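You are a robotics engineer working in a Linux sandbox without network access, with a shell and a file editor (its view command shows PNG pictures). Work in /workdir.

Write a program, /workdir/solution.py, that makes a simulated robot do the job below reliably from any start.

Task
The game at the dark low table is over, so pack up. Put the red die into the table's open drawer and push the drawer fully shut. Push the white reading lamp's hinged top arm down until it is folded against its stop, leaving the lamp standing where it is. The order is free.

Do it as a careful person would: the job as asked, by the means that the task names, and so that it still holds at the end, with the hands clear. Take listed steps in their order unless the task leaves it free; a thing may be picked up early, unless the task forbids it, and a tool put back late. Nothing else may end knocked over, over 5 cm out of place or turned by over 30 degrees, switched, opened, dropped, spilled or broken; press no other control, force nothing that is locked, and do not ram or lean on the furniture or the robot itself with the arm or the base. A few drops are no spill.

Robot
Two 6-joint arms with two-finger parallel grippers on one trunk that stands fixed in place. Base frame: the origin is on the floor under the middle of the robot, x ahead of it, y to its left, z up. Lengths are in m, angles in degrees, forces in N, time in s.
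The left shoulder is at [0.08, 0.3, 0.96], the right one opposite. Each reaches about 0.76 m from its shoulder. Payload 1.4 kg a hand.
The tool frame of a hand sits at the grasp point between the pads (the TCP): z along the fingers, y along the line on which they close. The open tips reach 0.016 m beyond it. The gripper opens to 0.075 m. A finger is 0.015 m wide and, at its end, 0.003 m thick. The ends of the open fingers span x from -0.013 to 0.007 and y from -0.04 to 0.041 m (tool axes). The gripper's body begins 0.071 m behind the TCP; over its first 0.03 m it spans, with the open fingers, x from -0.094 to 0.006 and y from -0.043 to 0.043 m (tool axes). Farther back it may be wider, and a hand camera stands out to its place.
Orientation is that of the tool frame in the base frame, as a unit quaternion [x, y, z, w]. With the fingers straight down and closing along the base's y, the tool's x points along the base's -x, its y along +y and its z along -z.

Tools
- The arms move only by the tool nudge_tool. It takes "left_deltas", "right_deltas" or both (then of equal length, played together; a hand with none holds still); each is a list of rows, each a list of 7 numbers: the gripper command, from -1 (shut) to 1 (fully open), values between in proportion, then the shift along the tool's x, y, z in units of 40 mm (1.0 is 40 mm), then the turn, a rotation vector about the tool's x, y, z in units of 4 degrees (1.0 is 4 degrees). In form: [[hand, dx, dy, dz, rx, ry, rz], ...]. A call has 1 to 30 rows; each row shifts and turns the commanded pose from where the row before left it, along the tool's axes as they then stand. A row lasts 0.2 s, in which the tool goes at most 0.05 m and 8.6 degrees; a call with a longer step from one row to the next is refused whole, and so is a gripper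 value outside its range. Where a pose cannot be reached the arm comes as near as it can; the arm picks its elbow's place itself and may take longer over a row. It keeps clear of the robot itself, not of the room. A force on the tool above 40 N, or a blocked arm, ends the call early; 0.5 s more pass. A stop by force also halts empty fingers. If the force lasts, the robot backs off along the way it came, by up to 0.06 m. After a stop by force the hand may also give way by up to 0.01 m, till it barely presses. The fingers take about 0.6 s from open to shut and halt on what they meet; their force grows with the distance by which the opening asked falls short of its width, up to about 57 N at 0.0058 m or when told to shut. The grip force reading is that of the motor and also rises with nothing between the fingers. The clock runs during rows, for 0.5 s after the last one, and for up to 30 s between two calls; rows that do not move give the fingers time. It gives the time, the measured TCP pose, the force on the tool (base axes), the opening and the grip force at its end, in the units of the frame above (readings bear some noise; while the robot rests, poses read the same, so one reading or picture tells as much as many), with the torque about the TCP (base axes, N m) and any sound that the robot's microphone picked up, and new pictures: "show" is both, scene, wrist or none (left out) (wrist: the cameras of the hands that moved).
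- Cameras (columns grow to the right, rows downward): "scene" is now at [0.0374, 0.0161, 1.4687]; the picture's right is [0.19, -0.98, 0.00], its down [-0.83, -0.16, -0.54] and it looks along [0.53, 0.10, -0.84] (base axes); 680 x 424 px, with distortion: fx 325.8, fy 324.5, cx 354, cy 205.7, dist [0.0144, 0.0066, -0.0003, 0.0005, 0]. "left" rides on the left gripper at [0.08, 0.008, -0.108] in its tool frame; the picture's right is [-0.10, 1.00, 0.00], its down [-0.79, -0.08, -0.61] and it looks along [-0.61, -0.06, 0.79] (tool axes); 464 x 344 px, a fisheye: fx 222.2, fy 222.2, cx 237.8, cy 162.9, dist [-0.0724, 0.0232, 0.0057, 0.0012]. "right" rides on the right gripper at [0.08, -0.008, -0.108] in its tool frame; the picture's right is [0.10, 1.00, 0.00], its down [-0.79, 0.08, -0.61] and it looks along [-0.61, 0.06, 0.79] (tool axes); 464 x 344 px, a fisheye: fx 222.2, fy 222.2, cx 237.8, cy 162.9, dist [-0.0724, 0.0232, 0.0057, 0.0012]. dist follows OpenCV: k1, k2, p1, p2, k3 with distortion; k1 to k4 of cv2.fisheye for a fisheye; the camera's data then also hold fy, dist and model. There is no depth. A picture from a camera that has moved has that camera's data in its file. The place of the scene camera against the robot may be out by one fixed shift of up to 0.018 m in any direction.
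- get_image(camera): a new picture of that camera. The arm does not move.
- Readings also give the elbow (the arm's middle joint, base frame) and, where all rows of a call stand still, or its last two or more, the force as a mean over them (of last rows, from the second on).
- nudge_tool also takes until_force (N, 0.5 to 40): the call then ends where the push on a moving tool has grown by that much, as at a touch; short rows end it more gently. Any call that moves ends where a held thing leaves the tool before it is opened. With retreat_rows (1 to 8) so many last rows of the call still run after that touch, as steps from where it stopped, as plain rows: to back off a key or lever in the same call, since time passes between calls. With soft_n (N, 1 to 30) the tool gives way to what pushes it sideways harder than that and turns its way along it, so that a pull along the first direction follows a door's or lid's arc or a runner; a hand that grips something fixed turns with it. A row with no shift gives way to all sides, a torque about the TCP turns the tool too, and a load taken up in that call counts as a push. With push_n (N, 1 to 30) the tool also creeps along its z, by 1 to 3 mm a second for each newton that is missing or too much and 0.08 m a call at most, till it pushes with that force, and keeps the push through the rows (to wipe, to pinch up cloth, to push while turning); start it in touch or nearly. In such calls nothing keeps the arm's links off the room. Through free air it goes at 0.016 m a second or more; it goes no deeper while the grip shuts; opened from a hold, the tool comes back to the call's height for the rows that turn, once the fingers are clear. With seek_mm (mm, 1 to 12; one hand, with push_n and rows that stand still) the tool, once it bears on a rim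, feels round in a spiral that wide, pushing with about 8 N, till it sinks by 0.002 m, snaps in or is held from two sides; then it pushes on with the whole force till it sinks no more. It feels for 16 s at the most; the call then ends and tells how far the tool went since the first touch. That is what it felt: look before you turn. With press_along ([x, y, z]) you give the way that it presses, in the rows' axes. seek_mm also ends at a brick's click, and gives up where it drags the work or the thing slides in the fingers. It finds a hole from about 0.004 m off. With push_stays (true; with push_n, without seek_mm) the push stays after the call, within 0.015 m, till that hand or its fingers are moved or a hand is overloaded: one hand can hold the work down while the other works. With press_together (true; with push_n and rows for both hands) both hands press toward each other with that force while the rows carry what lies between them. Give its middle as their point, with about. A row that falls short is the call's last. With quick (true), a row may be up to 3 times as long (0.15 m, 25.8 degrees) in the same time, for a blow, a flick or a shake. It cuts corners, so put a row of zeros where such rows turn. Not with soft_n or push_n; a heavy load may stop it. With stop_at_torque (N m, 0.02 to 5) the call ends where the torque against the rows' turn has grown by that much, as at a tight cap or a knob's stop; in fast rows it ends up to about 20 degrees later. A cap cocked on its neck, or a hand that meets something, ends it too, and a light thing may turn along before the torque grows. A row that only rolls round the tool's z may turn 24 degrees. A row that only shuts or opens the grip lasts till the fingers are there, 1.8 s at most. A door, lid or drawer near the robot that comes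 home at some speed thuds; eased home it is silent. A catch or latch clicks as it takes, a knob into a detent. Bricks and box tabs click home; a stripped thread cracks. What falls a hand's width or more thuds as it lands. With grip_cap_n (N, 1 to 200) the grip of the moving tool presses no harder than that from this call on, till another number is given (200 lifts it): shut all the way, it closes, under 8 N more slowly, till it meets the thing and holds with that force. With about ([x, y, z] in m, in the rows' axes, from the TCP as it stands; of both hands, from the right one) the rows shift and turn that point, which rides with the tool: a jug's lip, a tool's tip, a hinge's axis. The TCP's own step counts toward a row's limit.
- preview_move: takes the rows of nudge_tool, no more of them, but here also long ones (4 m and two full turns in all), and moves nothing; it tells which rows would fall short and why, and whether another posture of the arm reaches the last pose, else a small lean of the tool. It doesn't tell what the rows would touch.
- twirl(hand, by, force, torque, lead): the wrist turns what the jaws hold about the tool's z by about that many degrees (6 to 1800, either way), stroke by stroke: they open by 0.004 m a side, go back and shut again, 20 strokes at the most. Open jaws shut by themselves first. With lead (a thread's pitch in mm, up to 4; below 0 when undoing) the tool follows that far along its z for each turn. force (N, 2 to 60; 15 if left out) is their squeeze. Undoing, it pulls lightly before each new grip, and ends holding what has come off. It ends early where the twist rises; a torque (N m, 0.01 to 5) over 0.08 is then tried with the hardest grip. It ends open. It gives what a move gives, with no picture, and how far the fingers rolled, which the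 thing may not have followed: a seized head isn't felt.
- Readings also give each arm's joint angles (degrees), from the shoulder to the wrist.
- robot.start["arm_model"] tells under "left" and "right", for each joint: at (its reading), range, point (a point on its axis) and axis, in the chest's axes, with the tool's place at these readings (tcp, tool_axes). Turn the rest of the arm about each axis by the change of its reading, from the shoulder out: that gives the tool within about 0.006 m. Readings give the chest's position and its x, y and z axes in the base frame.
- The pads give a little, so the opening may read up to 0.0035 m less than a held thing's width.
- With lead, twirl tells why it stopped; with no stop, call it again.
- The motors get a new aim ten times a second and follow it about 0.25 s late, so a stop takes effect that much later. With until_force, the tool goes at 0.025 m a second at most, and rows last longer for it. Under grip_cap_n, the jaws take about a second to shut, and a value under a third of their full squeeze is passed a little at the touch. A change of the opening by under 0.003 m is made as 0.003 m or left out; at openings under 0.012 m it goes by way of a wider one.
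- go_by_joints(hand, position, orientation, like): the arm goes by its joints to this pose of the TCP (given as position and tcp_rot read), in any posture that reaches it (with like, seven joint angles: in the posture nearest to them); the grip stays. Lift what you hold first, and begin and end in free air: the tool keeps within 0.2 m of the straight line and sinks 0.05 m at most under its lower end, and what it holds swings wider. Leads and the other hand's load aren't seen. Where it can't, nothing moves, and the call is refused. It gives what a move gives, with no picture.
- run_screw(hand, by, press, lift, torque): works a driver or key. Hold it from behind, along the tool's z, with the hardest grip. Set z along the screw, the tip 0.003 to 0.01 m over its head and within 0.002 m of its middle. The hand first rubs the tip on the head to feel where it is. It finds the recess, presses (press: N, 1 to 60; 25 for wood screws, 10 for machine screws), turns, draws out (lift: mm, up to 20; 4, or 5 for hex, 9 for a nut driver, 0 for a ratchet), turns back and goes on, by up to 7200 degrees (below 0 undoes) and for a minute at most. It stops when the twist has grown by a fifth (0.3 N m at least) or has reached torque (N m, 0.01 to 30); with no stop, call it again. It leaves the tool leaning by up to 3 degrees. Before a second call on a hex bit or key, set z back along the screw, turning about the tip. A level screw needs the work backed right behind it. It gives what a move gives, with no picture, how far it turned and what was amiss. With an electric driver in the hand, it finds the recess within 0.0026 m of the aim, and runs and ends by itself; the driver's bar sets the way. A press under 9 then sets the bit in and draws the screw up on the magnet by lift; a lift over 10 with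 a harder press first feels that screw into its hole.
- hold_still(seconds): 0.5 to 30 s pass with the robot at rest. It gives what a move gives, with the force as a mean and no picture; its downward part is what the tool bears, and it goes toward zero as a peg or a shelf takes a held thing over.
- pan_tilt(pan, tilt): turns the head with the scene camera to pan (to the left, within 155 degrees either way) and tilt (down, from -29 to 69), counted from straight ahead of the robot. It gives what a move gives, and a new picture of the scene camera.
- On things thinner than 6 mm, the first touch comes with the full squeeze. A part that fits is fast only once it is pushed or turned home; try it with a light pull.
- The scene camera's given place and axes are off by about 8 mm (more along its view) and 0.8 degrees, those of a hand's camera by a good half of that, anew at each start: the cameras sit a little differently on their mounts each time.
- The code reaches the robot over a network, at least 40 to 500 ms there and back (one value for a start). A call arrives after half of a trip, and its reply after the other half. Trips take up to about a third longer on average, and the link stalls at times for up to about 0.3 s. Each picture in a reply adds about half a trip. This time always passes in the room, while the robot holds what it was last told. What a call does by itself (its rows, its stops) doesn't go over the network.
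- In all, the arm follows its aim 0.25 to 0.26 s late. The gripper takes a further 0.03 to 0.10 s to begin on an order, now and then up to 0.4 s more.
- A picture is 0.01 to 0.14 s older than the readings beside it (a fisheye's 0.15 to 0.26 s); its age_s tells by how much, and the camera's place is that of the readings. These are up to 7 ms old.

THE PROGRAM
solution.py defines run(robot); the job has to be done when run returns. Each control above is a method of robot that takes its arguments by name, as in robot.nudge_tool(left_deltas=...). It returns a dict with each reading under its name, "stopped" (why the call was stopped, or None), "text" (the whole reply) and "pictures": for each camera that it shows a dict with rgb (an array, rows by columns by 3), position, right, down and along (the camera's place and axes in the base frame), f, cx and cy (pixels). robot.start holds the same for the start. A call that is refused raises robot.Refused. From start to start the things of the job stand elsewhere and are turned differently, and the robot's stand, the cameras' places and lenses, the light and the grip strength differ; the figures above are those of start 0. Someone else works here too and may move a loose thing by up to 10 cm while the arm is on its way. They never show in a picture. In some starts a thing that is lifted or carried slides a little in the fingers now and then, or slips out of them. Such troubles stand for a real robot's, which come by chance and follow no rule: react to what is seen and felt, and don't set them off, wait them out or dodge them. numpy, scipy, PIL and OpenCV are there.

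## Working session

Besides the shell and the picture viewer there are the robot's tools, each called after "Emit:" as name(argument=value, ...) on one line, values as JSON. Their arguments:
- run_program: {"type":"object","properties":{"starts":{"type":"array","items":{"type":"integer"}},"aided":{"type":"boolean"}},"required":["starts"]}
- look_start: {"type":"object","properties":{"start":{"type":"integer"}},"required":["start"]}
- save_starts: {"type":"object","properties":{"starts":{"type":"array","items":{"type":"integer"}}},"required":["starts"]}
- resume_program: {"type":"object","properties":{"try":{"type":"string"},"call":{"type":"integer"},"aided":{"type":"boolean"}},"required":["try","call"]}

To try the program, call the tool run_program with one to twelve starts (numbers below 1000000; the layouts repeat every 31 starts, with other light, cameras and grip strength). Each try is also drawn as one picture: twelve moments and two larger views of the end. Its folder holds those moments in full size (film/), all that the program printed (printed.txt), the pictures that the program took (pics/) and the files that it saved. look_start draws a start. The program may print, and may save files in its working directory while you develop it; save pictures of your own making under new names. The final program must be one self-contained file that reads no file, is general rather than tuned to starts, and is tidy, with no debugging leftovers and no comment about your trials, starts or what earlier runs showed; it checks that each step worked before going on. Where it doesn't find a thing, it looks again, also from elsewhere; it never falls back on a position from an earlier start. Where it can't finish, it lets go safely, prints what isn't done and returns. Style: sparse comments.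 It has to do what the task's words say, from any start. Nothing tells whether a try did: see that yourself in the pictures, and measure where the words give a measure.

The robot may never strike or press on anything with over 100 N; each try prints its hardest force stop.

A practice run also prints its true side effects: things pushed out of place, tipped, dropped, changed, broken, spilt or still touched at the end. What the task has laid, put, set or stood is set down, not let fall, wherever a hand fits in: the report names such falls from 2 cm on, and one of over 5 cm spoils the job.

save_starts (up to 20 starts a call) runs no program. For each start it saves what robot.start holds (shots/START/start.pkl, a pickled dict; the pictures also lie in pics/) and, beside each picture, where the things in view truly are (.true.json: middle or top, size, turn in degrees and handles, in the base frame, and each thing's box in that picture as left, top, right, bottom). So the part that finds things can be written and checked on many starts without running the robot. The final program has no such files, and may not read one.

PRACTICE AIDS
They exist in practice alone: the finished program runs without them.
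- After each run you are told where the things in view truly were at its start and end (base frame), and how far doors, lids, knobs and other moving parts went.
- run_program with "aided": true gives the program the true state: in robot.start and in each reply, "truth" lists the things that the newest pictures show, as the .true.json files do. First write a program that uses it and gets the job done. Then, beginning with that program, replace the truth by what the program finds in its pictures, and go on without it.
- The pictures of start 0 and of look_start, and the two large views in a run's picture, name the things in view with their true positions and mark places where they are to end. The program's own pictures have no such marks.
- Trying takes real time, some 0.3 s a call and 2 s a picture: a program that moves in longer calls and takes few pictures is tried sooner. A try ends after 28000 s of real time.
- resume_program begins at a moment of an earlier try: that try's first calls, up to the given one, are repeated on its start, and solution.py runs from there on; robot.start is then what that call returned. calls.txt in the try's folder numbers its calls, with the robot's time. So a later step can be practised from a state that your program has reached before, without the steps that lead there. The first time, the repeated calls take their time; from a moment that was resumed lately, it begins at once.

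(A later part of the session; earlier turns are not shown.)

```bash
cd /workdir/dev; cat p2a.py p2b.py
```

```text
# ---- Fitting the outlines of solids to a picture

def motion(shift=(0, 0, 0), turn=(0, 0, 0)):
    matrix = np.eye(4)
    matrix[:3, :3], matrix[:3, 3] = cv2.Rodrigues(np.array(turn, float))[0], shift
    return matrix


def moved(matrix, points):
    return points @ matrix[:3, :3].T + matrix[:3, 3]


def rounded(low, high, radius=0.0, bevel=0.0):
    """Points on a box whose upright edges are rounded by radius and whose other edges by bevel."""
    low, high = np.array(low), np.array(high)
    around, up = grid(np.linspace(0, np.pi / 2, 5), np.linspace(0, np.pi / 2, 3)).T
    wide = radius - bevel + bevel * np.cos(up)
    corner = np.c_[wide * np.cos(around), wide * np.sin(around), bevel * np.sin(up)]
    corner += (high - low) / 2 - [radius, radius, bevel]
    return (low + high) / 2 + (grid([-1, 1], [-1, 1], [-1, 1])[:, None] * corner).reshape(-1, 3)


class Solid:
    """A convex part of a thing. tint is how its colour differs from what lies behind it, if that is known."""

    def __init__(self, frame, corners, layer, tint=(0, 0, 0)):
        self.frame, self.layer, self.tint = frame, layer, np.array(tint, float)
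        hull = ConvexHull(corners)
        self.planes = hull.equations
        self.faces = np.c_[np.arange(len(hull.simplices)).repeat(3), hull.neighbors.ravel()]
        ends = corners[hull.simplices[:, [[1, 2], [2, 0], [0, 1]]]]
        normals = np.cross(ends[:, 0, 1] - ends[:, 0, 0], ends[:, 1, 1] - ends[:, 1, 0])
        backward = (normals * self.planes[:, :3]).sum(1) < 0
        ends[backward] = ends[backward, :, ::-1]
        self.ends = ends.reshape(-1, 2, 3)

    def outline(self, eye, step):
        """Points of the outline, about step radians apart as seen from eye, and its direction there."""
        facing = self.planes @ np.r_[eye, 1] > 0
        ends = self.ends[facing[self.faces[:, 0]] & ~facing[self.faces[:, 1]]]
        ways = np.repeat(ends[:, 1] - ends[:, 0], 60, 0) / 60
        points = np.repeat(ends[:, 0], 60, 0) + ways * np.tile(np.arange(60) + 0.5, len(ends))[:, None]
        seen = np.linalg.norm(np.cross(ways, points - eye), axis=1) / ((points - eye) ** 2).sum(1)
        taken = np.diff(np.cumsum(seen) // step, prepend=0) > 0
        return points[taken], ways[taken] / np.linalg.norm(ways[taken], axis=1, keepdims=True)

    def hides(self, eye, points, depth):
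        height = self.planes @ np.r_[eye, 1] - 0.0005
        fall = (eye - points) @ self.planes[:, :3].T
        crossing = height / np.where(fall == 0, 1e-12, fall)
        return np.where(fall >= 0, crossing, 0).max(1) < np.where(fall < 0, crossing, depth).min(1)


def hidden(frames, points, screens, depth=np.inf):
    """Which sight lines to these points in the camera's frame meet a solid within depth times their length."""
    covered = np.zeros(len(points), bool)
    for solid in screens:
        back = np.linalg.inv(frames[solid.frame])
        covered |= solid.hides(back[:3, 3], moved(back, points), depth)
    return covered


class View:
    """A picture. A scene is a dict of the things' places and of how the camera is off from its readings."""

    def __init__(self, picture, arm=None):
        self.picture, self.rgb, self.slopes = picture, np.float32(picture["rgb"]), {}
        camera = motion(picture["position"])
        camera[:3, :3] = np.transpose([picture["right"], picture["down"], picture["along"]])
        self.to_camera = np.linalg.inv(camera)
        self.hand, self.gap = motion(arm.tcp if arm else picture["position"]), arm and arm.width
        if arm:
            self.hand[:3, :3] = arm.axes

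    def frames(self, scene):
        """Each thing's frame in the camera's."""
        s = defaultdict(float, scene)
        mount = motion([s["mount_x"], s["mount_y"], s["mount_z"]]) @ self.to_camera
        centre = self.hand[:3, 3]
        base = mount @ motion(centre, [s["sway_x"], s["sway_y"], s["sway_z"]]) @ motion(-centre)
        table = base @ motion([s["x"], s["y"], s["z"]], s["yaw"] * UP)
        lamp = table @ motion([s["lamp_x"], s["lamp_y"], 0], s["lamp_turn"] * UP)
        gap = self.gap or 0
        return {"base": base, "table": table, "lamp": lamp, "hand": mount @ self.hand,
                "drawer": table @ motion([DRAWER_FACE - s["out"], 0, 0]),
                "head": lamp @ motion(PIVOT * UP, [0, -s["angle"], 0]),
                "die": table @ motion([s["die_x"], s["die_y"], s["die_z"]], s["die_turn"] * UP),
                "finger": mount @ self.hand @ motion([0, gap / 2, 0]),
                "other finger": mount @ self.hand @ motion([0, -gap / 2, 0])}

    def pixels(self, points):
        """Pixels of points in the camera's frame; those behind it land outside the picture."""
        p, k = self.picture, self.picture["dist"]
        x, y, z = np.moveaxis(points, -1, 0)
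        if p["model"] == "fisheye":
            off = np.hypot(x, y) + 1e-12
            t = np.minimum(np.arctan2(off, z), 1.6)
            scale = t * np.polyval([*k[::-1], 1], t * t) / off
            x, y = x * scale, y * scale
        else:
            x, y = np.array([x, y]) / np.maximum(z, 1e-3)
            rr = np.minimum(x * x + y * y, 4)
            scale = np.polyval([k[4], k[1], k[0], 1], rr)
            x, y = (x * scale + 2 * k[2] * x * y + k[3] * (rr + 2 * x * x),
                    y * scale + k[2] * (rr + 2 * y * y) + 2 * k[3] * x * y)
        return np.stack([p["f"] * x + p["cx"], p["fy"] * y + p["cy"]], -1)

    def within(self, pixels):
        inside = ((pixels > 3) & (pixels < np.array(self.rgb.shape[1::-1]) - 4)).all(-1)
        if self.picture["model"] == "fisheye":
            inside &= np.linalg.norm(pixels - [self.picture["cx"], self.picture["cy"]], axis=-1) < 195
        return inside

    def sample(self, image, pixels):
        return cv2.remap(image, np.float32(pixels), None, cv2.INTER_LINEAR)

    def edginess(self, blur, pixels, normals, tints):
        """From 0 to 1, how well the picture's edges at pixels (tries by points) suit the outline."""
        if blur not in self.slopes:
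            soft = cv2.GaussianBlur(self.rgb, (0, 0), blur)
            slopes = np.gradient(soft, axis=(1, 0))
            steepest = cv2.dilate(np.linalg.norm(slopes, axis=(0, 3)), np.ones((2 * round(2 * blur) + 1,) * 2))
            scale = cv2.GaussianBlur(steepest + (0.04 * soft.mean(2) + 1.5) / blur, (0, 0), blur)
            self.slopes[blur] = [np.float32(slope / scale[..., None]) for slope in slopes]
        inward = -sum(self.sample(self.slopes[blur][i], pixels) * normals[:, i, None] for i in (0, 1))
        return np.where(tints.any(1), np.maximum((inward * tints).sum(-1), 0), np.linalg.norm(inward, axis=-1))

    def outline(self, scene, solids, screens, step):
        """The visible outline: its points by solid, its outward normals in the picture, and the tints."""
        frames = self.frames(scene)
        parts, normals, tints = [], [], []
        for solid in solids:
            points, ways = solid.outline(np.linalg.inv(frames[solid.frame])[:3, 3], step / self.picture["f"])
            seen = moved(frames[solid.frame], points)
            pixels = self.pixels(seen)
            others = [other for other in solids + screens if other is not solid and other.layer >= solid.layer]
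            keep = self.within(pixels) & ~hidden(frames, seen, others)
            along = (self.pixels(moved(frames[solid.frame], points + 1e-4 * ways)) - pixels)[keep]
            parts.append((solid.frame, points[keep]))
            normals.append(along[:, ::-1] * [-1, 1] / np.linalg.norm(along, axis=1, keepdims=True))
            tints.append(np.tile(solid.tint, (keep.sum(), 1)))
        return parts, np.vstack(normals), np.vstack(tints)

    def trace(self, scene, parts):
        frames = self.frames(scene)
        return self.pixels(np.vstack([moved(frames[name], points) for name, points in parts]))

    def linear(self, scene, spread, parts):
        """The outline's pixels, and how they move as each unknown changes by its spread."""
        pixels = self.trace(scene, parts)
        changed = [self.trace({**scene, key: scene.get(key, 0) + 0.01 * size}, parts) for key, size in spread.items()]
        return pixels, (np.array(changed) - pixels) / 0.01

    def match(self, scene, solids, screens=(), blur=1.0):
        """How well the outline lies on edges, from 0 to 1."""
        parts, normals, tints = self.outline(scene, solids, list(screens), 3)
        if len(normals) < 4:
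            return 0.0
        return self.edginess(blur, self.trace(scene, parts)[None], normals, tints).mean()

    def fit(self, scene, spread, solids, screens=(), step=4, blurs=(8, 5, 3, 0)):
        """The likeliest scene, where spread tells by how much each unknown may differ from the given one."""
        def scene_at(state):
            return {**scene, **{key: scene.get(key, 0) + x * spread[key] for key, x in zip(spread, state)}}

        def prepare(state):
            parts, normals, tints = self.outline(scene_at(state), solids, list(screens), step)
            if len(normals) < 6:
                raise Trouble("it is not in view")
            return *self.linear(scene_at(state), spread, parts), normals, tints

        def search(blur):
            state, reach = np.zeros(len(spread)), 100
            while blur:
                pixels, rates, normals, tints = prepare(state)
                across = (rates * normals).sum(-1) / reach
                scatter = np.linalg.inv(0.7 * np.eye(len(state)) + across @ across.T / len(normals))
                crowd = np.vstack([state, rng.multivariate_normal(state, scatter, 1500)])
                for _ in range(7):
                    edges = self.edginess(blur, pixels + np.tensordot(crowd - state, rates, 1), normals, tints)
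                    best = crowd[np.argsort(0.4 * (crowd ** 2).sum(1) - edges.sum(1))[:50]]
                    crowd = np.vstack([best, rng.choice(best, 300) + 0.6 * np.subtract(*rng.choice(best, (2, 300)))])
                state, reach, blur = best[0], 0.7 * blur, blur // 1.5
            return state

        def polish(state):
            for blur in (1.0, 1.0):
                pixels, rates, normals, tints = prepare(state)
                across, start = (rates * normals).sum(-1), state
                offsets = np.linspace(-2, 2, 17)[:, None] * blur
                for _ in range(6):
                    now = (state - start) @ across
                    edges = self.edginess(blur, pixels + (now + offsets)[..., None] * normals, normals, tints)
                    pull = edges ** 4 * np.exp(-0.3 * (offsets / blur) ** 2) + 1e-9
                    miss = (pull * offsets).sum(0) / pull.sum(0)
                    weight = pull.max(0) ** 0.5 / (0.5 * blur ** 2 + miss ** 2)
                    normal = (across * weight) @ across.T + np.eye(len(state))
                    state = state + np.linalg.solve(normal, (across * weight) @ miss - state)
            return 0.4 * state @ state - edges[8].sum(), scene_at(state)

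        rng = np.random.default_rng(0)
        return cheapest([polish(search(blur)) for blur in blurs])[0]


# ---- Finding the things

BRIGHT, DARK = (0.45, 0.62, 0.64), (-0.64, -0.7, -0.3)
STAND = [Solid("lamp", rounded([-.085, -.06, TOP], [.0407, .06, .7755], .018, .005), 2, BRIGHT),
         Solid("lamp", rounded([.0107, -.0117, .77], [.0146, .0117, 1.0485], .003), 2, BRIGHT)]
HEAD = [Solid("head", rounded([-.1985, -.0173, -.0052], [0, .0173, .0052], .006, .003), 2, BRIGHT),
        Solid("head", rounded([-.0066, -.0066, -.0164], [.0066, .0066, .0164], .0066)[:, [0, 2, 1]], 2, BRIGHT)]
LAMP = STAND + HEAD
TABLE = [Solid("table", rounded([-.0035, -.235, .7297], [.756, .235, TOP]), 1),
         Solid("table", rounded([-.0035, -.235, .7297], [-.003, .235, TOP]), 1.5, DARK)]
DRAWER = [Solid("drawer", rounded([-.001, -.184, .661], [.0106, .184, .7214]), 0, DARK),
          Solid("drawer", rounded([.01, -.144, .663], [.28, .144, .7156]), -1)]
CUBE = [Solid("die", rounded([-DIE / 2] * 3, [DIE / 2] * 3, .002, .002), 2)]
FINGER = [np.array([(.005, 0, .0154), (.005, .0033, .0154), (-.003, 0, .0154), (-.003, .001, .0154), (.005, 0, -.06),
                    (.005, .0212, -.06), (-.06, 0, -.06), (-.06, .001, -.06)]),
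          np.array([(.005, 0, -.003), (.005, .0016, -.003), (0, 0, -.003), (.005, .02, -.036), (.005, .0283, -.06),
                    (.005, 0, -.06), (0, 0, -.06)])]
FINGERS = [Solid(frame, part * [1, side, 1], 3) for frame, side in (("finger", 1), ("other finger", -1))
           for part in FINGER]
PALM = [Solid("hand", rounded([-.1, -.08, -.2], [.012, .08, -.058]), 4)]
HAND = FINGERS + PALM

# Colours: blur, shade and the shade's spread.
WOOD = 1.5, (-0.71, 0.55, 0.3), (0.3, 0.2, 0.2)
PLASTIC = 1.0, (0.62, 0.06, 0.13), (0.3, 0.25, 0.25)
CORK = 1.5, (0.36, 0.33, 0.49), (0.25, 0.15, 0.15)
FAR_RED = 1.2, (0.2, 1.0, 0.14), (0.35, 0.25, 0.15)
NEAR_RED = 2.5, (-0.25, 1.2, 0.11), (0.5, 0.35, 0.18)

# By how much the unknowns may be off.
MOUNT = {"mount_x": 0.003, "mount_y": 0.003, "mount_z": 0.007}
FROM_HEAD = {"x": 0.02, "y": 0.02, "z": 0.01, "yaw": 0.025, "sway_x": 0.012, "sway_y": 0.012}
FROM_HAND = {"x": 0.012, "y": 0.012, "z": 0.007, "sway_x": 0.05, "sway_y": 0.05, "sway_z": 0.05}
LAMP_LOOSE = {"lamp_x": 0.012, "lamp_y": 0.012, "lamp_turn": 0.1, "angle": 0.09}
LAMP_TIGHT = {"lamp_x": 0.004, "lamp_y": 0.004, "lamp_turn": 0.025, "angle": 0.025}


def likeness(view, blur, shade, spread):
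    """Shades are logarithms of brightness, of red over green and of green over blue, relative to the room's grey."""
    logs = np.log(cv2.GaussianBlur(view.rgb, (0, 0), blur) + 2)
    grey = np.median(logs[(np.ptp(logs, axis=2) < 0.4) & (logs.min(2) > 3.2)], 0)
    shades = (logs - grey) @ [[1, 1, 0], [0, -1, 1], [0, 0, -1]]
    return np.float32(np.exp(-0.5 * (((shades - shade) / spread) ** 2).sum(-1)))


def from_above(view, colour, scene, xs, ys, z):
    pixels = view.pixels(moved(view.frames(scene)["table"], grid(xs, ys, [z]))).reshape(len(xs), len(ys), 2)
    return view.sample(likeness(view, *colour), pixels) * view.within(pixels)


def find_oblong(view, colour, scene, xs, ys, z, half, rim):
    """Middle and turn of the level oblong that has most of this colour in it and least around it."""
    plan, cell = from_above(view, colour, scene, xs, ys, z), xs[1] - xs[0]
    reach = int((np.hypot(*half) + rim) / cell)
    span = np.arange(-reach, reach + 1) * cell
    options = []
    for turn in radians(np.arange(0, 180, 3)):
        beyond = (abs(grid(span, span) @ turn_z(turn)[:2, :2]) - half).max(1)
        inside, around = beyond < 0, (beyond >= 0) & (beyond < rim)
        kernel = (inside / inside.sum() - 0.6 * around / around.sum()).reshape(len(span), -1)
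        scores = cv2.filter2D(plan, -1, kernel, borderType=cv2.BORDER_CONSTANT)
        i, j = np.unravel_index(scores.argmax(), scores.shape)
        options.append((-scores.max(), np.array([xs[i], ys[j]]), turn))
    return cheapest(options)


def find_table(view):
    """The dark top, with its front toward the robot."""
    middle, yaw = find_oblong(view, WOOD, {}, np.arange(-.2, 1.6, .01), np.arange(-1.2, 1.2, .01), TOP,
                              (0.38, 0.235), 0.05)
    yaw -= np.pi * (turn_z(yaw)[:2, 0] @ middle < 0)
    x, y = middle - 0.377 * turn_z(yaw)[:2, 0]
    return {"x": x, "y": y, "yaw": yaw}


def find_drawer(view, scene):
    """How clearly the front shows where it shows best, clear of the top's shadow, and how far out that is."""
    return max((view.match({**scene, "out": out}, DRAWER, TABLE), out) for out in np.arange(0.06, 0.24, 0.002))


def find_lamp(view, scene):
    """The white base on the top, then the turn and the angle at which the head stands over it."""
    middle, side = find_oblong(view, PLASTIC, scene, np.arange(0, .756, .005), np.arange(-.235, .235, .005), 0.772,
                               (0.063, 0.06), 0.02)
    guesses = []
    for quarter, aside, angle in radians(grid([0, 90, 180, 270], [-8, 0, 8], np.arange(-18, 88, 4))):
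        turn = (side + quarter + aside + np.pi) % (2 * np.pi) - np.pi
        x, y = middle + 0.022 * turn_z(turn)[:2, 0]
        guesses.append({**scene, "lamp_x": x, "lamp_y": y, "lamp_turn": turn, "angle": angle})
    return view.fit(max(guesses, key=lambda guess: view.match(guess, LAMP, blur=3)), LAMP_LOOSE, LAMP)


def find_die(view, colour, scene, spots):
    """The spot with a red patch of the die's size on it, or None."""
    frames, red = view.frames(scene), likeness(view, *colour)
    seen = moved(frames["table"], spots)
    pixels, size = view.pixels(seen)[:, None], view.picture["f"] * DIE / np.linalg.norm(seen, axis=1)
    ring = size[:, None, None] * turn_z(radians(np.arange(0, 360, 30)))[:, :2, 0]
    score = view.sample(red, pixels + 0.25 * ring).mean(1) - np.quantile(view.sample(red, pixels + 1.2 * ring), .7, 1)
    score *= view.within(pixels[:, 0]) & ~hidden(frames, seen, TABLE + LAMP + DRAWER[:1], 1)
    return spots[score.argmax()] if score.max() > 0.3 else None


def die_spots(out):
    """Wherever the die may lie on the top or in the drawer."""
    top = grid(np.arange(0, .756, .005), np.arange(-.232, .235, .004), [TOP + DIE / 2])
    drawer = grid(np.arange(.038, .3, .004) - out, np.arange(-.128, .13, .004), [DRAWER_FLOOR + DIE / 2])
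    return np.vstack([top, drawer])


class Eyes:
    """seen is the scene as the head's camera has it. The hands' cameras tell where the table is for the arms."""

    def __init__(self, robot):
        self.robot, self.mounts = robot, {}
        self.seen = self.table = self.lamp = self.die = self.drawer_shows = None

    def head_view(self):
        return View(self.robot.get_image(camera="scene")["pictures"]["scene"])

    def hand_view(self, arm):
        table, lamp = self.table, self.lamp
        scene = {"x": table.origin[0], "y": table.origin[1], "yaw": table.yaw, "out": table.out,
                 "lamp_x": lamp.place[0], "lamp_y": lamp.place[1], "lamp_turn": lamp.turn, "angle": lamp.angle}
        return View(arm.picture(), arm), {**scene, **self.mounts[arm]}

    def see_mount(self, arm):
        """Learn from the fingers in its picture how the camera sits on the hand."""
        self.mounts[arm] = View(arm.picture(), arm).fit({}, MOUNT, FINGERS, PALM, 3, (5, 3, 0))

    def survey(self):
        for pan, tilt in ((0, 46), (-35, 40), (35, 40), (0, 55), (-70, 46), (70, 46)):
            guess = find_table(View(self.robot.pan_tilt(pan=pan, tilt=tilt)["pictures"]["scene"]))
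            x, y, _ = Table(**guess, out=0).world(np.array([0.12, 0, 0]))
            self.robot.pan_tilt(pan=float(np.clip(np.degrees(np.arctan2(y, x)), -90, 90)), tilt=tilt)
            view = self.head_view()
            try:
                seen = view.fit(find_table(view), FROM_HEAD, TABLE)
                seen = find_lamp(view, {**seen, "out": find_drawer(view, seen)[1]})
                seen = view.fit(seen, {**FROM_HEAD, **LAMP_LOOSE, "out": 0.015}, LAMP + TABLE + DRAWER)
            except Trouble:
                continue
            self.drawer_shows = view.match(seen, DRAWER, TABLE)
            if view.match(seen, TABLE, LAMP) > 0.4 and view.match(seen, LAMP) > 0.55 and self.drawer_shows > 0.35:
                self.seen, self.table = seen, Table(seen["x"], seen["y"], seen["yaw"], seen["out"])
                self.lamp = Lamp(self.table, seen)
                return
        raise Trouble("the table with the lamp is not to be seen")

    def see_lamp(self):
        """Look where the lamp is now. Gives the angle that its head shows, taken by itself."""
        view = self.head_view()
        seen = view.fit({**self.seen, "angle": min(self.lamp.angle, FOLDED)}, LAMP_LOOSE, LAMP)
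        if view.match(seen, LAMP) < 0.55:
            seen = find_lamp(view, self.seen)
        if view.match(seen, LAMP) < 0.55:
            raise Trouble("the lamp is not to be seen")
        self.seen = seen
        self.lamp = Lamp(self.table, seen, self.lamp.place[2])
        return view.fit(seen, LAMP_LOOSE, HEAD, blurs=(3, 0))["angle"]

    def sight_lamp(self, arm, reach):
        view, scene = self.hand_view(arm)
        scene = view.fit(scene, {**FROM_HAND, **LAMP_TIGHT}, LAMP + TABLE + DRAWER, HAND)
        lamp, sighted = self.lamp, Lamp(Table(scene["x"], scene["y"], scene["yaw"], 0), scene)
        shift = (sighted.pivot - lamp.pivot)[:2]
        if view.match(scene, LAMP, HAND) < 0.4 or np.linalg.norm(shift) > reach:
            raise Trouble("the lamp is not where it was")
        self.table.origin[:2] += shift
        lamp.place[2], lamp.turn, lamp.angle = PIVOT + scene["z"], sighted.turn, sighted.angle

    def sight_table(self, arm):
        view, scene = self.hand_view(arm)
        scene = view.fit(scene, FROM_HAND, TABLE + DRAWER + LAMP, HAND)
        if view.match(scene, TABLE + DRAWER, LAMP + HAND) < 0.4:
            raise Trouble("the table is not clear to see")
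        self.table.origin[:2] = scene["x"], scene["y"]
        return view, scene

    def see_die(self):
        self.die = find_die(self.head_view(), FAR_RED, self.seen, die_spots(self.table.out))

    def sight_die(self, arm, reach):
        """Find the die within reach of where it was and fit a cube to it, its pips left out."""
        view, scene = self.hand_view(arm)
        around = np.arange(-reach, reach + 1e-6, 0.003)
        spot = find_die(view, NEAR_RED, scene, self.die + grid(around, around, [-.006, 0, .006]))
        if spot is None:
            raise Trouble("the die is not where it was")
        plain = cv2.GaussianBlur(view.rgb, (0, 0), 0.6)
        view.rgb = cv2.morphologyEx(plain, cv2.MORPH_OPEN, cv2.getStructuringElement(cv2.MORPH_ELLIPSE, (7, 7)))
        size = min(reach / 3, 0.008)
        x, y, z = spot if reach > 0.01 else self.die
        spread = {"die_x": size, "die_y": size, "die_z": size / 2, "die_turn": 0.25}
        fits = [view.fit({**scene, "die_x": x, "die_y": y, "die_z": self.die[2], "die_turn": turn},
                         spread, CUBE, HAND, 2, (3, 2)) for turn in radians([0, 30, 60])]
        best = max(fits, key=lambda fit: view.match(fit, CUBE, HAND))
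        self.die = np.array([best["die_x"], best["die_y"], best["die_z"]])
        return self.table.world(self.die), self.table.yaw + best["die_turn"]

    def see_drawer(self):
        """Where the front does not show, the place at which it was last felt counts."""
        shows, out = find_drawer(self.head_view(), self.seen)
        if shows > 0.85 * self.drawer_shows:
            self.table.out = out

    def free_side(self):
        """The side of the drawer away from the coaster that lies in it."""
        xs, ys = np.linspace(0.06 - self.table.out, 0.01, 15), np.arange(-0.12, 0.121, 0.005)
        return -1 if (from_above(self.head_view(), CORK, self.seen, xs, ys, DRAWER_FLOOR) * ys).sum() > 0 else 1
```

```bash
cd /workdir/dev; cat hooks.py; cat ed.py; cat h23.py; ls /workdir /workdir/runs | tail -60
```

```text
# ==== dev hooks
import pickle,sys,traceback
_S=dict(n=0,T={},tag='x',arm=None,lines=[])
def _truth():
    T=_S['T']
    if 'low table drawer' not in T or 'reading lamp head' not in T: return None
    dr=T['low table drawer'];X=-np.array(dr['axis']);X/=np.linalg.norm(X);o=np.mean(dr['handles'],0)+X*dr['now'];t=Table(o[0],o[1],np.arctan2(X[1],X[0]),dr['now'])
    h=T['reading lamp head'];p=t.local(np.array(h['pivot']));ax=h['axis']
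    return t,Lamp(t,dict(lamp_x=p[0],lamp_y=p[1],lamp_turn=np.arctan2(-ax[0],ax[1])-t.yaw,angle=-radians(h['now'])))
class _R:
    def __init__(s,r): s._r=r;s._up(r.start)
    def _up(s,r): _S['T'].update({x['name']:x for x in (r.get('truth') or [])})
    def __getattr__(s,n): return getattr(s._r,n)
    def get_image(s,camera):
        r=s._r.get_image(camera=camera);s._up(r);_S['n']+=1;j=_S['job'];a=[x for x in j.arms if x.name==camera]
        f=sys._getframe(1);tags=[]
        while f: tags.append(f.f_code.co_name);f=f.f_back
        tag=[t for t in tags if t[:3] in('see','sig','che','sur','fre')][0]
        est=j.table and dict(table=(*j.table.origin[:2],j.table.yaw,j.table.out),lamp=(j.lamp.place.copy(),j.lamp.turn,j.lamp.angle),die=j.die,seen=j.seen,mount=a and j.mounts.get(a[0]))
        pickle.dump(dict(tag=tag,pics=r['pictures'],truth=dict(_S['T']),est=est,arm=a and (a[0].name,a[0].tcp,a[0].axes,a[0].width) or None),open('k%03d_%s.pkl'%(_S['n'],tag.replace('_','')),'wb'))
        return r
def _mm(v): return (np.array(v)*1000).round().astype(int).tolist()
def _wrap(name,after):
    f=getattr(Job,name)
    def g(s,*a,**k):
        r=f(s,*a,**k);after(s,*a);return r
    setattr(Job,name,g)
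def _lamp(tag):
    def p(s,*a):
        T=_truth();l=s.lamp;t='%s ang %.1f turn %.1f at %s'%(tag,np.degrees(l.angle),np.degrees(l.turn),_mm(l.place-PIVOT*UP))
        if T: t+=' | true %.1f %.1f %s griperr %s'%(np.degrees(T[1].angle),np.degrees(T[1].turn),_mm(T[1].place[:2]),_mm((l.on_head(.176,l.angle)-T[1].on_head(.176,T[1].angle))@T[0].axes))
        print(t)
    return p
def _table(s,*a):
    T=_truth();print('table',_mm(s.table.origin[:2]),'out',_mm(s.table.out),T and ('err',_mm((s.table.origin-T[0].origin)@T[0].axes),'yaw %.1f'%np.degrees(s.table.yaw-T[0].yaw),_mm(T[0].out)) or '','home',s.home)
def _die(s,*a):
    T=_truth();d=_S['T'].get('dice')
    print('die',s.die is not None and _mm(s.die),T and d and s.die is not None and ('err',_mm((s.table.world(s.die)-d['centre'])@T[0].axes)) or '',a and ('tcp',_mm((a[0].tcp+a[0].axes@ON_DIE-s.table.world(s.die))@s.table.axes)) or '')
_pc=plan_carry
def plan_carry(arm,table,goal,axes,boxes):
    try: return _pc(arm,table,goal,axes,boxes)
    except Trouble:
        pickle.dump((arm.name,arm.tcp,arm.axes,goal,axes),open('carry.pkl','wb'));raise
_se=Arm.settle;_S['set']=[]
def _settle(s,tcp,axes,within=.002):
    e=[];miss=np.zeros(3)
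    for _ in range(5):
        e.append(int(1000*np.linalg.norm(tcp-s.tcp)));miss,last=tcp-s.tcp,miss
        if np.linalg.norm(tcp-s.tcp)<within: break
        s.correct(s.tcp+miss*(.6 if miss@last<0 else 1),axes)
    else: e.append(int(1000*np.linalg.norm(tcp-s.tcp)))
    _S['set'].append(e)
Arm.settle=_settle
_c=Arm.correct
def _correct(s,tcp,axes,step=.01):
    q0=s.posture();m0=inverse(s.name,s.tcp,s.axes)[0];e0=tcp-s.tcp;r0=Rotation.from_matrix(axes@s.axes.T).as_rotvec()
    _c(s,tcp,axes,step);d=lambda v:np.degrees(v).round(1).tolist()
    open('trace.txt','a').write('%s %s n%d err %s rot %s q %s lag %s cmd %s got %s -> %s F %s\n'%(s.name,sys._getframe(1).f_code.co_name,_S['n'],_mm(e0),d(r0),d(m0),d(q0-m0),d(s.posture()-q0),d(inverse(s.name,s.tcp,s.axes)[0]-m0),_mm(tcp-s.tcp),s.force.round().tolist()))
Arm.correct=_correct
_m=Arm.move
def _move(s,*a,**k):
    f=sys._getframe(1)
    if f.f_code.co_name=='shut_drawer':
        L=f.f_locals;T=_truth()
        open('push.txt','a').write('now %.0f force %.1f sliding %.1f still %d lag %s bias %s read %s true %s\n'%(1000*L['now'],L['force'],L['sliding'],L['still'],_mm((s.aim[0]-s.tcp)@L['table'].axes),_mm(L['bias']@L['table'].axes),(s.force@L['table'].axes).round(1).tolist(),T and _mm(T[0].out)))
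    if f.f_code.co_name=='turn_head':
        L=f.f_locals;l=L['lamp'];A=turn_z(l.yaw);t0=s.tcp;q0=inverse(s.name,s.tcp,s.axes)[0];end='BLOCK'
        try: _m(s,*a,**k);end=''
        finally:
            T=None
            if 0: cv2.imwrite('w%02d.png'%np.degrees(L['now']),s.robot._r.get_image(camera=s.name)['pictures'][s.name]['rgb'][::-1,::-1,::-1])
            if ONLY and _S['T']: s.robot._up(s.robot._r.get_image(camera='scene'));T=_truth()
            i=np.maximum(L['lags'],L['most_lag']).argmin();q=inverse(s.name,a[0],a[1])[0];d=lambda v:np.degrees(v).round().astype(int).tolist()
            open('fold.txt','a').write('now %.1f tq %.2f load %s asked %d %s after %d J %s w %d r %d F %s %s %s\n'%(np.degrees(L['now']),L['torque'],(L['loads'][i]@A).round()[[0,2]].tolist(),1000*L['lags'][i],_mm((a[0]-t0)@A),1000*np.linalg.norm(a[0]-s.tcp),np.round(s.joints).astype(int)[[1,3,4]].tolist(),1000*s.width,1000*np.linalg.norm(s.tcp+s.axes@L['hold']-l.pivot),(s.force@A).round().tolist(),T and 'true %.1f %.1f %s'%(np.degrees(T[1].angle),np.degrees(T[1].turn),_mm(T[0].local(np.array(_S['T']['reading lamp head']['pivot']))-[.184,-.1,PIVOT])),end))
        return
    _m(s,*a,**k)
Arm.move=_move
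_bo=Job.back_off
def _back(s,arm):
    try: _bo(s,arm)
    except Trouble as t: print('Interrupted:','back_off',t);raise
Job.back_off=_back
_f=Arm.follow
def _follow(s,tcps,axes,*a,**k):
    t0,a0,aim0=s.tcp,s.axes,s.aim
    try: _f(s,tcps,axes,*a,**k)
    except Trouble:
        print(' stop: lag before',_mm(np.linalg.norm(aim0[0]-t0)),'asked',_mm(np.linalg.norm(tcps[-1]-t0)),'step',_mm(np.linalg.norm(tcps[-1]-aim0[0])),'dq',np.degrees(inverse(s.name,tcps[-1],axes[-1])-inverse(s.name,t0,a0))[0].round().tolist(),'rot %.0f'%np.degrees(Rotation.from_matrix(a0.T@axes[-1]).magnitude()),'F',s.force);raise
Arm.follow=_follow
_wrap('see_lamp',_lamp('see'));_wrap('sight_lamp',_lamp('sight'));_wrap('turn_head',lambda s,arm,pose,hold,end:print(' pushed to %.1f hinge %.2f lag %.0f'%(np.degrees(s.lamp.angle_of(arm.tcp+arm.axes@hold)),s.hinge,1000*np.linalg.norm(arm.aim[0]-arm.tcp))))
for _n in('survey','sight_table','see_drawer'): _wrap(_n,_table)
_wrap('see_die',_die);_wrap('sight_die',_die);_wrap('pick',lambda s,arm:print(' grip',arm.name,_mm(arm.width)))
_init=Job.__init__
def _i(s,r): _init(s,r);_S['job']=s
Job.__init__=_i
_print=print
def print(*a):
    if a and a[0]=='Interrupted:': a=a+([(f.name,f.lineno) for f in traceback.extract_tb(sys.exc_info()[2]) if f.name!='g'][1:5],)
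    t=' '.join(map(str,a));_S['lines'].append(t);open('log.txt','a').write(t+'\n')
    if t[:4] in('Inte','Done','Not ','Noth','The '): _print(t.replace('; the commanded pose is now the measured one',''))
_run=run
ONLY=0
def run(robot):
    if ONLY:
        j=Job(_R(robot));j.prepare();j.keep_at(j.fold_lamp,j.lamp_folded,5);return
    _run(_R(robot));open('log.txt','w').write('\n'.join(_S['lines']+[str(_S['set'])]))
def sub(f,a,b):
    s=open(f).read();assert s.count(a)==1,(f,a,s.count(a));open(f,'w').write(s.replace(a,b))
exec(open('p1.py').read()+open('p3.py').read())
class A:
    def __init__(s,n): s.name=n
for name,(px,py,yaw) in {'L0':(.787,.006,45),'L3':(.716,.076,45),'L7':(.716,.147,45)}.items():
  for dx in (-.004,0,.004,.008,.014):
    t=Table(0,0,radians(yaw),.12);t.origin[:2]=np.array([px,py])-(t.axes@[.184-dx,-.1,0])[:2]
    l=Lamp(t,dict(lamp_x=.184,lamp_y=-.1,lamp_turn=0,angle=radians(60)))
    arm,h,hold,an,ti=plan_fold([A('left'),A('right')],l,FOLDED)
    ax=tool_axes(h,ti[-1]);w=l.on_head(HOLD_AT,FOLDED)-ax@hold;q=inverse(arm.name,w,ax)
    print(name,dx,arm.name,'aside %.0f'%np.degrees(h-l.yaw),hold[2],'tilts',np.degrees(ti[[0,4,8,10,11]]).round().tolist(),'q',np.degrees(q[0]).round().tolist(),'lack %.1f'%(1000*np.linalg.norm(forward(arm.name,q)[0]-w)),'clear %.0f'%(1000*clearance(arm.name,q,.035,t.boxes())[0]))
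019_start19
019_start2
019_start22
019_start28
019_start38
019_start4
019_start57
019_start70
020_start1
021_start1
022_start1
023_start38
024_start1
024_start14
024_start2
024_start22
024_start38
025_start14
026_start38
027_start14
027_start22
027_start8
028_start0
028_start1
028_start22
028_start27
028_start6
028_start7
029_start0
029_start10
029_start15
029_start18
029_start21
029_start26
029_start28
029_start7
030_start0
030_start31
030_start7
031_start31
032_start102
032_start104
032_start105
032_start106
032_start109
032_start113
032_start116
032_start117
032_start118
032_start122
033_start104
033_start117
034_start104
035_start104
036_start104
037_start104
037_start117
038_start104
039_start104
039_start113
```

```bash
cd /workdir/runs; cat 039_start104/log.txt; echo; cat 039_start104/fold.txt; cat 039_start104/printed.txt | tail -20; cd ../dev; python3 h23.py
```

```text
table [581, -64] out 121  home False
see ang -0.2 turn 0.1 at [186, -102, 0]
sight ang -0.8 turn -0.0 at [186, -102, -8]
sight ang -0.8 turn -0.0 at [186, -102, -9]
 pushed to 62.6 hinge 1.61 lag 84
see ang 61.3 turn 1.1 at [184, -101, -9]
sight ang 59.3 turn -0.1 at [184, -101, -7]
Interrupted: the fingers missed the lamp's head [('fold_lamp', 1019)]
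see ang 61.4 turn 1.2 at [184, -101, -7]
Interrupted: no arm reaches it [('fold_lamp', 999), ('plan_fold', 810), ('cheapest', 34)]
see ang 61.6 turn 1.4 at [184, -101, -7]
Interrupted: no arm reaches it [('fold_lamp', 999), ('plan_fold', 810), ('cheapest', 34)]
see ang 61.6 turn 1.4 at [184, -101, -7]
Interrupted: no arm reaches it [('fold_lamp', 999), ('plan_fold', 810), ('cheapest', 34)]
see ang 61.6 turn 1.4 at [184, -101, -7]
Interrupted: no arm reaches it [('fold_lamp', 999), ('plan_fold', 810), ('cheapest', 34)]
see ang 61.6 turn 1.4 at [184, -101, -7]
die [60, 96, 763]  
table [585, -60] out 121  home False
die [53, 96, 759]  ('tcp', [7, 0, 73])
die [55, 96, 759]  ('tcp', [-2, -1, 72])
die [56, 96, 759]  ('tcp', [-1, -2, 31])
die [57, 97, 760]  ('tcp', [3, -2, 4])
 grip right 15
die [-23, -48, 681]  
table [585, -60] out 122  home False
table [585, -60] out 0  home True
see ang 61.6 turn 1.4 at [184, -101, -7]
sight ang 62.3 turn -0.3 at [184, -101, -5]
sight ang 62.5 turn 0.2 at [184, -101, -8]
 stop: lag before 78 asked 89 step 15 dq [2.0, -12.0, -13.0, 10.0, 0.0, 3.0] rot 10 F [-2.7 -0.9  2.8]
 pushed to 88.1 hinge 1.25 lag 0
see ang 85.4 turn -3.7 at [185, -101, -8]
Not done: fold the lamp
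[[7, 2], [52, 4, 2, 1], [4], [63, 59, 63, 91, 53, 64], [6, 1], [5, 3], [41, 1], [11, 3, 4, 6, 2, 1], [18, 17, 3], [49, 1], [4, 2], [1], [53, 9, 4, 4, 0]]
now -0.8 tq 0.35 load [1.0, -2.0] asked 16 [-3, 3, -16] after 15 J [49, 38, 40] w 33 r 174 F [5.0, -5.0, 5.0] None 
now -0.6 tq 0.34 load [1.0, -2.0] asked 26 [-2, 3, -27] after 26 J [50, 37, 40] w 33 r 174 F [-6.0, 3.0, 0.0] None 
now -0.4 tq 0.54 load [1.0, -3.0] asked 35 [-3, 4, -35] after 34 J [49, 38, 39] w 33 r 174 F [3.0, -5.0, 7.0] None 
now -0.2 tq 0.74 load [2.0, -4.0] asked 43 [-4, 6, -43] after 43 J [49, 38, 40] w 33 r 174 F [1.0, -3.0, 8.0] None 
now -0.1 tq 0.94 load [3.0, -5.0] asked 52 [-5, 8, -51] after 51 J [49, 37, 40] w 33 r 174 F [-9.0, 4.0, 3.0] None 
now 0.2 tq 1.14 load [3.0, -6.0] asked 60 [-7, 10, -59] after 59 J [49, 37, 40] w 33 r 174 F [-1.0, -2.0, 9.0] None 
now 0.4 tq 1.33 load [4.0, -7.0] asked 68 [-8, 12, -67] after 66 J [50, 37, 41] w 33 r 174 F [-7.0, 2.0, 5.0] None 
now 1.1 tq 1.51 load [4.0, -8.0] asked 75 [-9, 14, -73] after 68 J [50, 37, 40] w 33 r 174 F [-4.0, 0.0, 8.0] None 
now 3.2 tq 1.61 load [4.0, -9.0] asked 77 [-9, 14, -76] after 68 J [52, 35, 42] w 33 r 175 F [-7.0, 0.0, 7.0] None 
now 6.3 tq 1.66 load [4.0, -9.0] asked 77 [-8, 15, -75] after 67 J [52, 36, 42] w 33 r 175 F [-12.0, 5.0, 5.0] None 
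now 9.5 tq 1.70 load [5.0, -9.0] asked 76 [-7, 16, -75] after 64 J [54, 36, 41] w 33 r 175 F [-11.0, 3.0, 7.0] None 
now 13.8 tq 1.68 load [5.0, -9.0] asked 73 [-6, 15, -72] after 62 J [55, 36, 41] w 33 r 176 F [-12.0, 5.0, 5.0] None 
now 18.1 tq 1.66 load [5.0, -8.0] asked 71 [-5, 15, -70] after 61 J [56, 37, 39] w 33 r 176 F [-10.0, 3.0, 6.0] None 
now 21.9 tq 1.68 load [5.0, -8.0] asked 71 [-4, 16, -70] after 61 J [57, 37, 38] w 33 r 176 F [-6.0, 0.0, 7.0] None 
now 25.8 tq 1.68 load [5.0, -8.0] asked 72 [-4, 17, -70] after 61 J [59, 36, 37] w 33 r 176 F [-13.0, 4.0, 4.0] None 
now 29.9 tq 1.68 load [5.0, -8.0] asked 72 [-5, 17, -71] after 63 J [60, 36, 35] w 33 r 177 F [-5.0, -1.0, 8.0] None 
now 33.8 tq 1.68 load [5.0, -9.0] asked 75 [-6, 18, -73] after 65 J [61, 38, 31] w 33 r 177 F [2.0, -4.0, 8.0] None 
now 38.1 tq 1.66 load [5.0, -9.0] asked 78 [-8, 19, -76] after 70 J [62, 39, 28] w 33 r 178 F [-7.0, 1.0, 8.0] None 
now 41.8 tq 1.68 load [4.0, -9.0] asked 83 [-9, 21, -80] after 76 J [64, 37, 26] w 33 r 178 F [-4.0, -1.0, 8.0] None 
now 45.8 tq 1.68 load [5.0, -9.0] asked 84 [-9, 22, -81] after 77 J [67, 36, 24] w 33 r 178 F [1.0, -3.0, 9.0] None 
now 50.2 tq 1.66 load [5.0, -9.0] asked 87 [-10, 24, -84] after 81 J [68, 36, 19] w 33 r 178 F [-1.0, -2.0, 9.0] None 
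now 54.5 tq 1.64 load [6.0, -9.0] asked 84 [-7, 24, -80] after 78 J [71, 34, 16] w 33 r 179 F [-12.0, 3.0, 8.0] None 
now 58.7 tq 1.63 load [6.0, -9.0] asked 86 [-13, 25, -82] after 84 J [74, 29, 18] w 33 r 179 F [-1.0, -4.0, 8.0] None 
now 62.5 tq 1.13 load [3.0, -8.0] asked 85 [-27, 22, -78] after 81 J [69, 36, 15] w 35 r 177 F [-6.0, 2.0, 7.0] None 
now 62.8 tq 1.12 load [4.0, -8.0] asked 84 [-12, 21, -80] after 81 J [71, 36, 11] w 35 r 178 F [-14.0, 5.0, 8.0] None 
now 65.9 tq 1.16 load [4.0, -8.0] asked 81 [-9, 23, -78] after 79 J [73, 35, 8] w 35 r 178 F [1.0, -3.0, 7.0] None 
now 69.6 tq 1.18 load [5.0, -7.0] asked 81 [-7, 24, -77] after 78 J [75, 34, 3] w 35 r 178 F [-16.0, 5.0, 9.0] None 
now 73.1 tq 1.20 load [5.0, -7.0] asked 81 [-5, 25, -77] after 79 J [77, 34, -3] w 34 r 179 F [-14.0, 4.0, 8.0] None 
now 76.8 tq 1.22 load [6.0, -7.0] asked 75 [0, 26, -71] after 73 J [80, 35, -11] w 34 r 179 F [-15.0, 6.0, 8.0] None 
now 80.4 tq 1.24 load [6.0, -6.0] asked 80 [1, 28, -75] after 78 J [84, 33, -21] w 34 r 179 F [-14.0, 4.0, 8.0] None 
now 84.2 tq 1.25 load [7.0, -4.0] asked 88 [0, 31, -83] after 105 J [92, 16, -17] w 34 r 160 F [-3.0, 1.0, 3.0] None BLOCK
Interrupted: the fingers missed the lamp's head [('fold_lamp', 1019)]
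Interrupted: no arm reaches it [('fold_lamp', 999), ('plan_fold', 810), ('cheapest', 34)]
Interrupted: no arm reaches it [('fold_lamp', 999), ('plan_fold', 810), ('cheapest', 34)]
Interrupted: no arm reaches it [('fold_lamp', 999), ('plan_fold', 810), ('cheapest', 34)]
Interrupted: no arm reaches it [('fold_lamp', 999), ('plan_fold', 810), ('cheapest', 34)]
Not done: fold the lamp
L0 -0.004 right aside -12 0.012 tilts [59.0, 66.0, 75.0, 84.0, 87.0] q [19.0, 6.0, 20.0, -11.0, 14.0, -1.0] lack 0.0 clear 14
L0 0 right aside -12 0.012 tilts [60.0, 67.0, 77.0, 86.0, 88.0] q [19.0, 3.0, 15.0, -10.0, 14.0, -0.0] lack 0.0 clear 12
L0 0.004 right aside -17 0.012 tilts [61.0, 67.0, 78.0, 87.0, 89.0] q [21.0, 3.0, 15.0, -11.0, 7.0, -0.0] lack 0.0 clear 10
L0 0.008 right aside -22 0.012 tilts [61.0, 68.0, 79.0, 88.0, 92.0] q [23.0, -1.0, 11.0, -14.0, 0.0, 0.0] lack 0.0 clear 3
L0 0.014 right aside -22 0.012 tilts [63.0, 70.0, 83.0, 91.0, 92.0] q [23.0, -3.0, 6.0, -11.0, 0.0, 0.0] lack 3.7 clear 3
L3 -0.004 right aside 0 0.008 tilts [51.0, 57.0, 65.0, 70.0, 72.0] q [26.0, 15.0, 23.0, 11.0, 18.0, -6.0] lack 0.0 clear 51
L3 0 right aside 0 0.008 tilts [52.0, 58.0, 66.0, 71.0, 74.0] q [26.0, 14.0, 24.0, 7.0, 19.0, -6.0] lack 0.0 clear 46
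L3 0.004 right aside 0 0.008 tilts [53.0, 59.0, 67.0, 73.0, 76.0] q [26.0, 13.0, 24.0, 4.0, 19.0, -5.0] lack 0.0 clear 41
L3 0.008 right aside 0 0.008 tilts [54.0, 60.0, 69.0, 75.0, 78.0] q [26.0, 12.0, 24.0, 1.0, 19.0, -4.0] lack 0.0 clear 36
L3 0.014 right aside 0 0.008 tilts [56.0, 62.0, 71.0, 78.0, 82.0] q [26.0, 10.0, 24.0, -5.0, 19.0, -3.0] lack 0.0 clear 26
L7 -0.004 right aside 0 0.012 tilts [59.0, 66.0, 77.0, 87.0, 89.0] q [31.0, 3.0, 15.0, -11.0, 14.0, -0.0] lack 0.0 clear 10
L7 0 right aside -4 0.012 tilts [59.0, 67.0, 78.0, 87.0, 90.0] q [32.0, 1.0, 13.0, -12.0, 9.0, 0.0] lack 0.0 clear 7
L7 0.004 left aside -12 0.008 tilts [63.0, 64.0, 65.0, 67.0, 68.0] q [-24.0, 19.0, 25.0, 31.0, 51.0, -30.0] lack 0.0 clear 61
L7 0.008 left aside -12 0.008 tilts [63.0, 64.0, 66.0, 67.0, 68.0] q [-24.0, 19.0, 24.0, 31.0, 51.0, -30.0] lack 0.0 clear 61
L7 0.014 left aside -12 0.008 tilts [63.0, 64.0, 66.0, 68.0, 69.0] q [-24.0, 18.0, 25.0, 29.0, 51.0, -28.0] lack 0.0 clear 59
```

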